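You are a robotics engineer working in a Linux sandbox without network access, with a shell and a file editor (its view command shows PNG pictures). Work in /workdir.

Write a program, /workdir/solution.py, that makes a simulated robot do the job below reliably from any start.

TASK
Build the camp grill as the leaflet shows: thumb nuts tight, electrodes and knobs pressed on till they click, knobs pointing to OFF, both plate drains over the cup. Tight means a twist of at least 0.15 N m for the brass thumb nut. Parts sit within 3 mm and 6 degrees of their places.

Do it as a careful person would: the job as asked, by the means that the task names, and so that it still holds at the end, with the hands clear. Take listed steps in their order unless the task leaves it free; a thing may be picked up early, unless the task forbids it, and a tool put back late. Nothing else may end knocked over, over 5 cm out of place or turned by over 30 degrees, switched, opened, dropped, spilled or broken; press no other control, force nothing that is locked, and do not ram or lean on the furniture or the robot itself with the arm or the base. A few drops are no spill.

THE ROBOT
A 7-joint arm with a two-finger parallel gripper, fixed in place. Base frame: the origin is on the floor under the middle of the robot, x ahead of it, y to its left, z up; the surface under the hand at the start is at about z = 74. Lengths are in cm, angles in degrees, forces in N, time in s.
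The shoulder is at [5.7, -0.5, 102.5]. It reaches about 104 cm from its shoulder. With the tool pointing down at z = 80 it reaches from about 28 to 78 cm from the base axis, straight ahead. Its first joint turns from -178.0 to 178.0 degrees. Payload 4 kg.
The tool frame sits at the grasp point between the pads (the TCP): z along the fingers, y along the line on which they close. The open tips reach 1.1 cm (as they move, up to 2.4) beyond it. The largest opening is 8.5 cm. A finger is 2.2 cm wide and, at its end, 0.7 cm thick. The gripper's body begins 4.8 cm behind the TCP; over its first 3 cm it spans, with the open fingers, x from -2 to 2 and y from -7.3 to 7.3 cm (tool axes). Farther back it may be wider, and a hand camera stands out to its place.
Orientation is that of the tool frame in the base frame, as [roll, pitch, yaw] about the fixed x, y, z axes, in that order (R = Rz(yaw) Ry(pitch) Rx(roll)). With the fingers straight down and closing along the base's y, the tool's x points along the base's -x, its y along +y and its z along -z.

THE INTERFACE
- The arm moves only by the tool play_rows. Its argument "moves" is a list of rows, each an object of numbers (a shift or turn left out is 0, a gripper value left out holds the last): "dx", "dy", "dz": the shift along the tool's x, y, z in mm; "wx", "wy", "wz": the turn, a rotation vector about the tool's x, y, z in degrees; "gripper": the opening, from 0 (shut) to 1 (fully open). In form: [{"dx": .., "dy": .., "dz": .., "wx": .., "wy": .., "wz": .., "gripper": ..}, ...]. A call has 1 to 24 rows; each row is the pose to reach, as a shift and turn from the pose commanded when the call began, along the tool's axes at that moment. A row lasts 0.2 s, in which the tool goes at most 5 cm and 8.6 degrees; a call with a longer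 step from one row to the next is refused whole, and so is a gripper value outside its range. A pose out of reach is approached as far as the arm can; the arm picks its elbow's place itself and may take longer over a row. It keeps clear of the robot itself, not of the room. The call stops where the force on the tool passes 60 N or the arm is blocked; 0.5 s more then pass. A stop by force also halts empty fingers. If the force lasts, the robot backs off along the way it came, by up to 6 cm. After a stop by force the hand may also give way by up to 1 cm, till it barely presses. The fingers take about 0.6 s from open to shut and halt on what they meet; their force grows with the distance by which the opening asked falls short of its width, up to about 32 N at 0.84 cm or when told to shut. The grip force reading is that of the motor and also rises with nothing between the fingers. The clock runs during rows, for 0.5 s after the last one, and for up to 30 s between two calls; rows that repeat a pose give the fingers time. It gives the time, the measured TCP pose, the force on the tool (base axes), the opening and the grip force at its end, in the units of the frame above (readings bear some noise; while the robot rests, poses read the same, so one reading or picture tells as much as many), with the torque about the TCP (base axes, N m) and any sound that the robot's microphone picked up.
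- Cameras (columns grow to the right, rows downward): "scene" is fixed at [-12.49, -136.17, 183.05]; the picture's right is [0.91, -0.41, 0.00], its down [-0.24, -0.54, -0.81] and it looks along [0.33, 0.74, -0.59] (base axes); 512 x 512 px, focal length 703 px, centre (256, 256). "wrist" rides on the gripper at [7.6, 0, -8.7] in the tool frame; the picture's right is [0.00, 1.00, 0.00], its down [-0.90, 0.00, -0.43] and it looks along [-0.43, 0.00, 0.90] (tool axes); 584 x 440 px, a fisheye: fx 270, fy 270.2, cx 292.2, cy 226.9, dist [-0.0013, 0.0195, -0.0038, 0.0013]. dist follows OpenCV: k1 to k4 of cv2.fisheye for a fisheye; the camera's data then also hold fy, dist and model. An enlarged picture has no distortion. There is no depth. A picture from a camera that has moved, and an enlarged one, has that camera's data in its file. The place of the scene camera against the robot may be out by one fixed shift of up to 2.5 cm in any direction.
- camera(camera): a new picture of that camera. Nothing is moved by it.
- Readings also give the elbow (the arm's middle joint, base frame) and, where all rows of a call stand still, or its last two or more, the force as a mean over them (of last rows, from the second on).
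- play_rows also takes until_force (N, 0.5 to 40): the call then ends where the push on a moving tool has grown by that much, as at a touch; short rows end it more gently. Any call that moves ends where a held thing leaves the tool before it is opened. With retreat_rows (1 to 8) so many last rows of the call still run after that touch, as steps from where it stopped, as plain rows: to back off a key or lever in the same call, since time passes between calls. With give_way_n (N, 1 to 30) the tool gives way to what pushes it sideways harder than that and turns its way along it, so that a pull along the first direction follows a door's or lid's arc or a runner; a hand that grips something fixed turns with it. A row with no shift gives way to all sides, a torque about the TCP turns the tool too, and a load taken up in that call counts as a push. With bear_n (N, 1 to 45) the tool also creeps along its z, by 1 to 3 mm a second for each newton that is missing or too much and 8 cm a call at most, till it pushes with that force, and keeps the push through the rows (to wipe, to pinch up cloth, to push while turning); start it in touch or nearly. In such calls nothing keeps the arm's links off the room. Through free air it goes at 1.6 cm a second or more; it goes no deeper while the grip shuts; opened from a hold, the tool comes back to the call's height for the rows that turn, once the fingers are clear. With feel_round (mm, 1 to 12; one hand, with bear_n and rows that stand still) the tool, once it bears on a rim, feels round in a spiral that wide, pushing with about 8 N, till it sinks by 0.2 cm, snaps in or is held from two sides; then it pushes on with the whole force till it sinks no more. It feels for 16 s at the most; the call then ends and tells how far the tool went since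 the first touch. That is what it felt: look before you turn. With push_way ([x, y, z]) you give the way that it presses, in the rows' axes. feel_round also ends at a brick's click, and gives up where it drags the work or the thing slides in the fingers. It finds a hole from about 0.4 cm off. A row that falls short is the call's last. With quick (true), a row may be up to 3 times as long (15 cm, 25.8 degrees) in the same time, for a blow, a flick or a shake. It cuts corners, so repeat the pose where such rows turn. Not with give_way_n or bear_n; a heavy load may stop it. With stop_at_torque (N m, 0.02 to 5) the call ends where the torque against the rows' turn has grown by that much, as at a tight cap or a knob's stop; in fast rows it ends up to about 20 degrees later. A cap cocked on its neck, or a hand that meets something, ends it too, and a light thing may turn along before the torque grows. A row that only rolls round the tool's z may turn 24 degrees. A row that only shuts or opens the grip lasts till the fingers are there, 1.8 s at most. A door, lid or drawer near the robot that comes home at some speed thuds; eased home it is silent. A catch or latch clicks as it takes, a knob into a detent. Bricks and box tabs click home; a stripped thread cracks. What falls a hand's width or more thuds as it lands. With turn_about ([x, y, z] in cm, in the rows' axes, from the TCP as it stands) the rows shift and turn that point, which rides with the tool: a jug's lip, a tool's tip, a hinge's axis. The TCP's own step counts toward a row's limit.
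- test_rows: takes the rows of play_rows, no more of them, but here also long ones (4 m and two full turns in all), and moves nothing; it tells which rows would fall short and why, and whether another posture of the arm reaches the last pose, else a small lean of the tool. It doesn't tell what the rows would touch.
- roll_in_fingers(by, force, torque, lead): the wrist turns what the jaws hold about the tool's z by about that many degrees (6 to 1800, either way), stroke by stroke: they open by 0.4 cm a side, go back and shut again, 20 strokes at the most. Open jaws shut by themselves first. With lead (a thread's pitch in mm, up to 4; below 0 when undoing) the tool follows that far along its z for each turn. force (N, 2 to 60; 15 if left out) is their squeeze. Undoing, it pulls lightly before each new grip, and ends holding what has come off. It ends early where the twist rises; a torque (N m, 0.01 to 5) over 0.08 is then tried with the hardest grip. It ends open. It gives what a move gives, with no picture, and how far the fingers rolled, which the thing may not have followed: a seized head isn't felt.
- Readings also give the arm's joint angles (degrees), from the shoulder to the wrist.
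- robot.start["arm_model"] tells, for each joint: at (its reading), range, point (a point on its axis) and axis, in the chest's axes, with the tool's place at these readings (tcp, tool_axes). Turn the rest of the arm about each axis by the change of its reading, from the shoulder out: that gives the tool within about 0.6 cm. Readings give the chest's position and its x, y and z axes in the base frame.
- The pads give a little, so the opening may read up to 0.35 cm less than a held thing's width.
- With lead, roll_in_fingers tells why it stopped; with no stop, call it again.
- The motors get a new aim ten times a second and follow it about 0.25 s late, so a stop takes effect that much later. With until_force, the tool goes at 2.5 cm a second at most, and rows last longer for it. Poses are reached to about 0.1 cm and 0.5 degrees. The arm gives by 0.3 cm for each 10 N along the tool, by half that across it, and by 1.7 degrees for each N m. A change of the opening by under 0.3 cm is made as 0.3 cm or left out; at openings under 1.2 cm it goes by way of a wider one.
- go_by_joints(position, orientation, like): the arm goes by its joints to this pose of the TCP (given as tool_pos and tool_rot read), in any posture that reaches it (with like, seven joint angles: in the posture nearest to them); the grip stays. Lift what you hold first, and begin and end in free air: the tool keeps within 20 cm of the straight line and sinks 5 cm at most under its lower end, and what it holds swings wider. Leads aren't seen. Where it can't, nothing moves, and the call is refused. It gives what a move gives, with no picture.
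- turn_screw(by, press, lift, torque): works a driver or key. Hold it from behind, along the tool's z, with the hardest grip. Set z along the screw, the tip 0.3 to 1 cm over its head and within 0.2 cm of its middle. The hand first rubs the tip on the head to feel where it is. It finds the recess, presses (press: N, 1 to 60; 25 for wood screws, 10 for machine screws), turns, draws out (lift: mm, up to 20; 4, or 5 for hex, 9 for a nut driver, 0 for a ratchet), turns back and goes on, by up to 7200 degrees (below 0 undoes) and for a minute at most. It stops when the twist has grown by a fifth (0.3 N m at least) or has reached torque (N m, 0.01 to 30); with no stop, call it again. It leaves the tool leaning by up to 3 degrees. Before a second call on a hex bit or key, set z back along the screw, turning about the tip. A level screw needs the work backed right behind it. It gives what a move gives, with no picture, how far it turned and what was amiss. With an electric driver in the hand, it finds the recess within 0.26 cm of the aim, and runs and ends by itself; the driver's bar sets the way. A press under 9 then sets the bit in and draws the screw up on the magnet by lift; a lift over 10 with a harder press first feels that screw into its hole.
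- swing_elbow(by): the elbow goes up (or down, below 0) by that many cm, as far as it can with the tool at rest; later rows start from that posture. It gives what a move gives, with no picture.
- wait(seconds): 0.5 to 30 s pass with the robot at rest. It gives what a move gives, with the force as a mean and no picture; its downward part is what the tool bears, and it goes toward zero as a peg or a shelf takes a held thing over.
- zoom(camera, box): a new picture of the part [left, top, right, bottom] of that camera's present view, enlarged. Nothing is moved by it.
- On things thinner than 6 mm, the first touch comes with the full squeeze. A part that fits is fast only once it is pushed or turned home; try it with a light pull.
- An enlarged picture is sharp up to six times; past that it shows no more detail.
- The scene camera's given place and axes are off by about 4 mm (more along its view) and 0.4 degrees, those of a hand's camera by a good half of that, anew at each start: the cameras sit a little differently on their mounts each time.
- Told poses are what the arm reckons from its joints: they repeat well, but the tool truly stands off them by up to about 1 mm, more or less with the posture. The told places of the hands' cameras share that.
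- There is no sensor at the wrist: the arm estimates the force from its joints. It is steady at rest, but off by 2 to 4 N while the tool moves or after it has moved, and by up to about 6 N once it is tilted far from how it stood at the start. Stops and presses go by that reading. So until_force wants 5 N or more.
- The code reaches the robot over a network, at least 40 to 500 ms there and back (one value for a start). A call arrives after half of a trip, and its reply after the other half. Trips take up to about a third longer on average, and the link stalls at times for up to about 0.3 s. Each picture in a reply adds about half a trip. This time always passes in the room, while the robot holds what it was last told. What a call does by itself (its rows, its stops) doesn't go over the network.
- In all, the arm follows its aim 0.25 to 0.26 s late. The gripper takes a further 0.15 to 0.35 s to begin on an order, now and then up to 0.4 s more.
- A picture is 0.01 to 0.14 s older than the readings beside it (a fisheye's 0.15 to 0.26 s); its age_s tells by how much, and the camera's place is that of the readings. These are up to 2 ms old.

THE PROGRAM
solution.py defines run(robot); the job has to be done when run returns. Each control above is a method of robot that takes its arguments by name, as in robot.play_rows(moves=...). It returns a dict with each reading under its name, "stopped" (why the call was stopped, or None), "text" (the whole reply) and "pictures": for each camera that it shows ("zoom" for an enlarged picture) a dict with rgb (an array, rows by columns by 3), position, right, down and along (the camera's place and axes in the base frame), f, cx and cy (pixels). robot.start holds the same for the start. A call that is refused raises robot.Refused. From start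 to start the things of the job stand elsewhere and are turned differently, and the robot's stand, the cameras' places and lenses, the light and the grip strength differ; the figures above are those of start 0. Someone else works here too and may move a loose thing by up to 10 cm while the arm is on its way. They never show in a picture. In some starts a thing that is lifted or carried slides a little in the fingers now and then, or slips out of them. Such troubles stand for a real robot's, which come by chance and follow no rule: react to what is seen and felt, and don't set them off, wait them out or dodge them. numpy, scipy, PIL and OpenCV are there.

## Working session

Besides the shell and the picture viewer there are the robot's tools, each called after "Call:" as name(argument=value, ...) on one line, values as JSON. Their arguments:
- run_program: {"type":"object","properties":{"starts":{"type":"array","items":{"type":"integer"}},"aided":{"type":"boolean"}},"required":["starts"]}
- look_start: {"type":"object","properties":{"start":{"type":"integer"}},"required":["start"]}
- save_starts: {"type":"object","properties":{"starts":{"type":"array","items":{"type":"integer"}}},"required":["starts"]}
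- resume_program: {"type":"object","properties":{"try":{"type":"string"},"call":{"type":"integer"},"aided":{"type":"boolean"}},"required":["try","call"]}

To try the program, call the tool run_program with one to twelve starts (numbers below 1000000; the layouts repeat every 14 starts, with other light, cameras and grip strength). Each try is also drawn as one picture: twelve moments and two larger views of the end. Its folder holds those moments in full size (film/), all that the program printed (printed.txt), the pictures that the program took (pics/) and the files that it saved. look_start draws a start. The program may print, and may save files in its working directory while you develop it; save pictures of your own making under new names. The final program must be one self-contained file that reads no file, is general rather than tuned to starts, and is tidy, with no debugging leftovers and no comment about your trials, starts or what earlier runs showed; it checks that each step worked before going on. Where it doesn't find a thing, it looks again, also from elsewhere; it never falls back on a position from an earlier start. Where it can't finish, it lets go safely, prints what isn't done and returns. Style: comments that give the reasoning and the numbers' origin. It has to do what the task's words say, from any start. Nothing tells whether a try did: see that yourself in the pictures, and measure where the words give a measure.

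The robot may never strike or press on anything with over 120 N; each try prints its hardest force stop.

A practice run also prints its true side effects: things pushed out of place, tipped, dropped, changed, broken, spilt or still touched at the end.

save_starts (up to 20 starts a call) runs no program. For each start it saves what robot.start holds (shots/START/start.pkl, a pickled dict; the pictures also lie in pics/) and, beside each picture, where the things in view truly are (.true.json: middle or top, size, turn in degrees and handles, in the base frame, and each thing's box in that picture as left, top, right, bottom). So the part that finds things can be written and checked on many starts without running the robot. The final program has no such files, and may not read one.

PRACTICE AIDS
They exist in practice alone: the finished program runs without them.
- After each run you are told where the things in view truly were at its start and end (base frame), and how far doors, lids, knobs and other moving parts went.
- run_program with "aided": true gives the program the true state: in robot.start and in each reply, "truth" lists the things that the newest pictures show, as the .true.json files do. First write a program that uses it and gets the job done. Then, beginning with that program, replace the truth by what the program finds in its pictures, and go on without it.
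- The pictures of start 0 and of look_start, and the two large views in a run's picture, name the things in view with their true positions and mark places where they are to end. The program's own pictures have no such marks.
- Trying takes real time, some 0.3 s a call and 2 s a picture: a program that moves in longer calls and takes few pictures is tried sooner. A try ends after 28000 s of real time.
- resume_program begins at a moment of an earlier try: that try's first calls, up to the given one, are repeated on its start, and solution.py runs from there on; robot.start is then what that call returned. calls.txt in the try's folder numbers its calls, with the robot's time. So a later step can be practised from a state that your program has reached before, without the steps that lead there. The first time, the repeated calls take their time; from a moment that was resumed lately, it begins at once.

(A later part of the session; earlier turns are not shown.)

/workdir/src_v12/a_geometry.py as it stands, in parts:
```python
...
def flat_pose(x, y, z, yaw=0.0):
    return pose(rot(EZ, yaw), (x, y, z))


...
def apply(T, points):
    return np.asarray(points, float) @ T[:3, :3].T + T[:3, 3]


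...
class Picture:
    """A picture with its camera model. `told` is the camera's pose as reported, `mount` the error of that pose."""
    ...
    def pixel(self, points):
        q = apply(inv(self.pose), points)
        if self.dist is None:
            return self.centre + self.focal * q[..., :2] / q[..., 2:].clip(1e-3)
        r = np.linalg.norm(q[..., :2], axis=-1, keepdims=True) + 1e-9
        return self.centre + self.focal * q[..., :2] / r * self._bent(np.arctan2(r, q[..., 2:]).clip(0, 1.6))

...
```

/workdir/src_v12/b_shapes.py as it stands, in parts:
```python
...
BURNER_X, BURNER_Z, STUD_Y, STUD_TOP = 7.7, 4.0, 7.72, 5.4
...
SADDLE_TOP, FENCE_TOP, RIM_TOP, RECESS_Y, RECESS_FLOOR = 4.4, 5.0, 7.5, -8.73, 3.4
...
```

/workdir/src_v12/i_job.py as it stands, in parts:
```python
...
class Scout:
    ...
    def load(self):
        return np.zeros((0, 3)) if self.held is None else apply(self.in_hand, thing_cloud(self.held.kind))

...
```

View /workdir/pics/m.jpg

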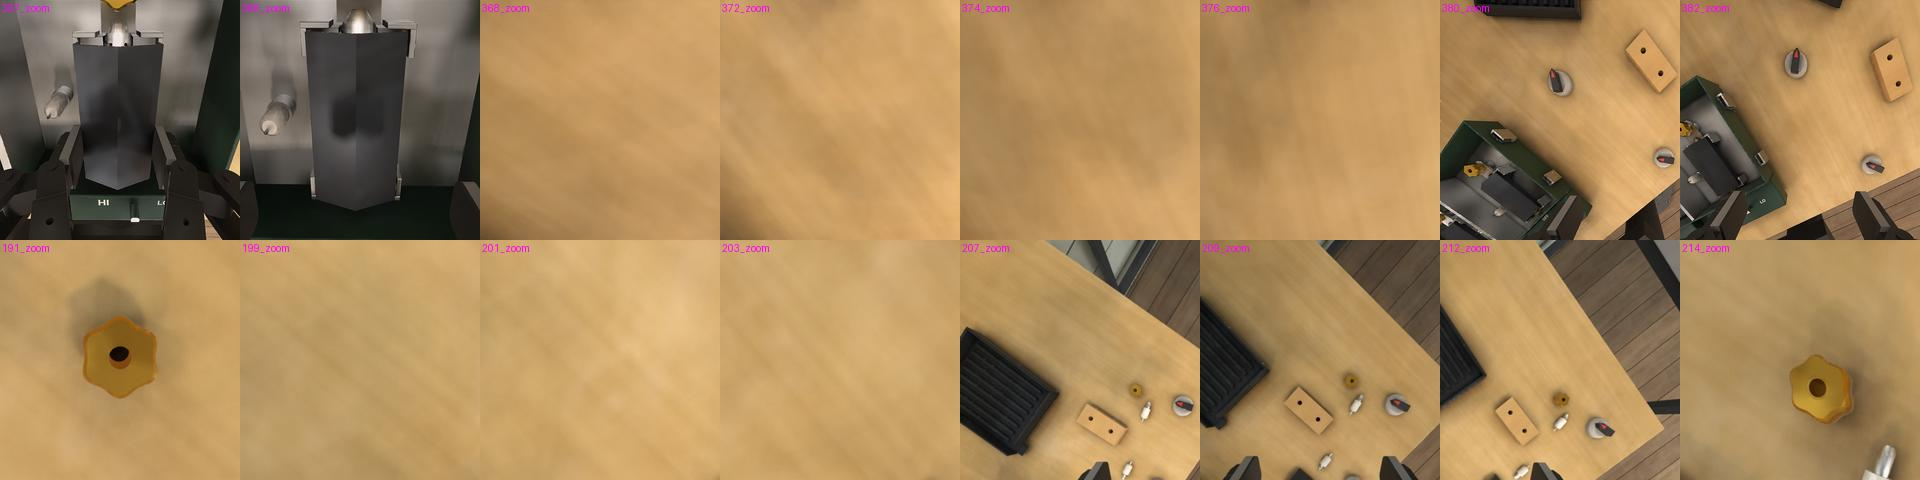

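```bash
cd /workdir; cat > hid.py <<'EOF'
from t129 import *
rows=[]
for l in open('e057.txt'):
    p=l.split(); B=flat_pose(float(p[1]),float(p[2]),74,float(p[3])); F=sorted(glob.glob(f'runs/057_start{p[0]}/pics/*_zoom.png')); out=[]
    for s in (-1,1):
        c=apply(B,(s*BURNER_X,0.9,SADDLE_TOP+.3)); best=None
        for i,f in enumerate(F):
            d=json.load(open(f[:-4]+'.json')); P=Picture(d); u=P.pixel(c); dist=np.linalg.norm(P.eye-c)
            if .35<i/len(F)<.68 and dist<30:
                im=cv2.imread(f); h,w=im.shape[:2]; off=np.linalg.norm(u-(w/2,h/2))/w; field=w/d['f']*dist
                if off<.13 and field<24: best=f
        im=cv2.resize((255*(cv2.imread(best)/255.)**.75).astype(np.uint8),(300,300)) if best else np.zeros((300,300,3),np.uint8)
        cv2.putText(im,p[0],(4,18),0,.6,(255,0,255),2); out.append(im)
    rows.append(np.concatenate(out,1))
cv2.imwrite('pics/m.jpg',np.concatenate([np.concatenate(rows[i:i+3]+[np.zeros_like(rows[0])]*(3-len(rows[i:i+3])),1) for i in range(0,10,3)],0))
EOF
python3 hid.py
```

```text
(no output)
```

View /workdir/pics/m.jpg

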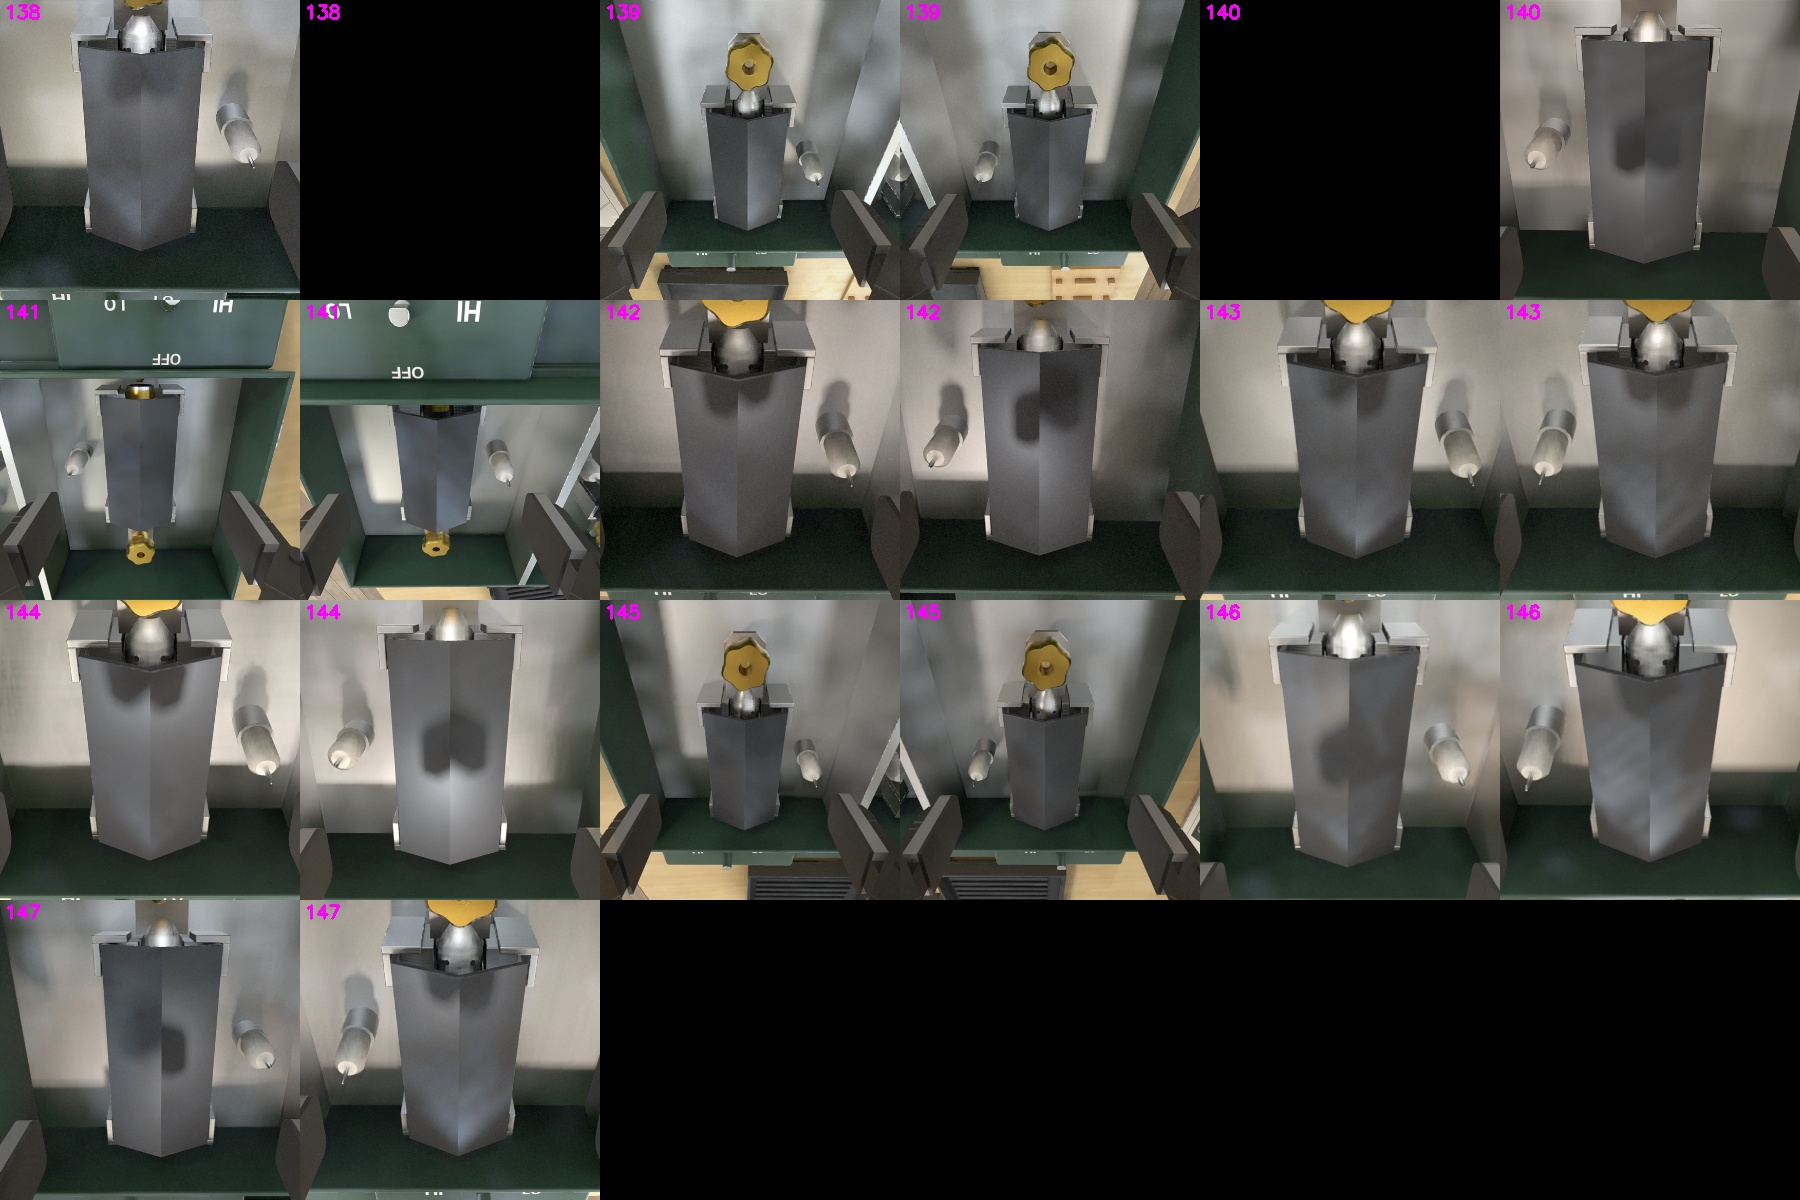

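```bash
cd /workdir; sed -i 's/if .35<i\/len(F)<.68 and dist<30/if .25<i\/len(F)<.7 and dist<34/; s/off<.13 and field<24/off<.25 and field<30/' hid.py; sed -i "s/^for l in open('e057.txt'):/for l in [x for x in open('e057.txt') if x[:3] in ('138','140')]:/; s/^cv2.imwrite.*/cv2.imwrite('pics\/m.jpg',np.concatenate(rows,1))/" hid.py; python3 hid.py; cmp solution.py runs/057_start138/solution.py && python3 lint.py | head -5
```

```text
unused top []
unread attrs set()
unused local lambda 1783 ['tool']
undefined []
max len 146 over 140: 32 over 150: 0
```

View /workdir/pics/m.jpg

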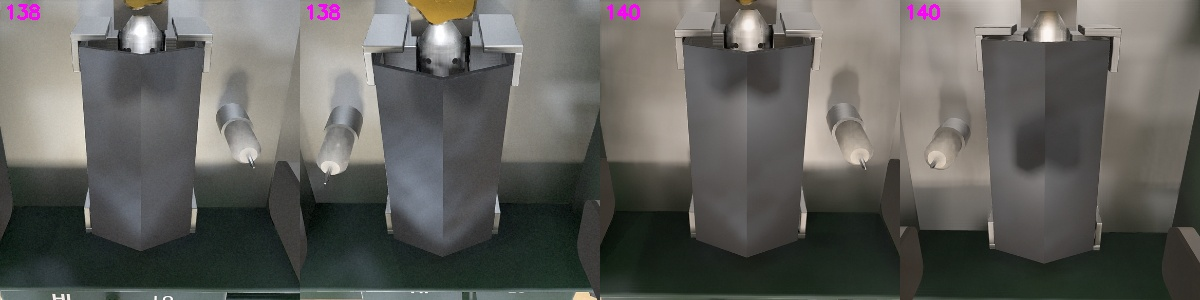

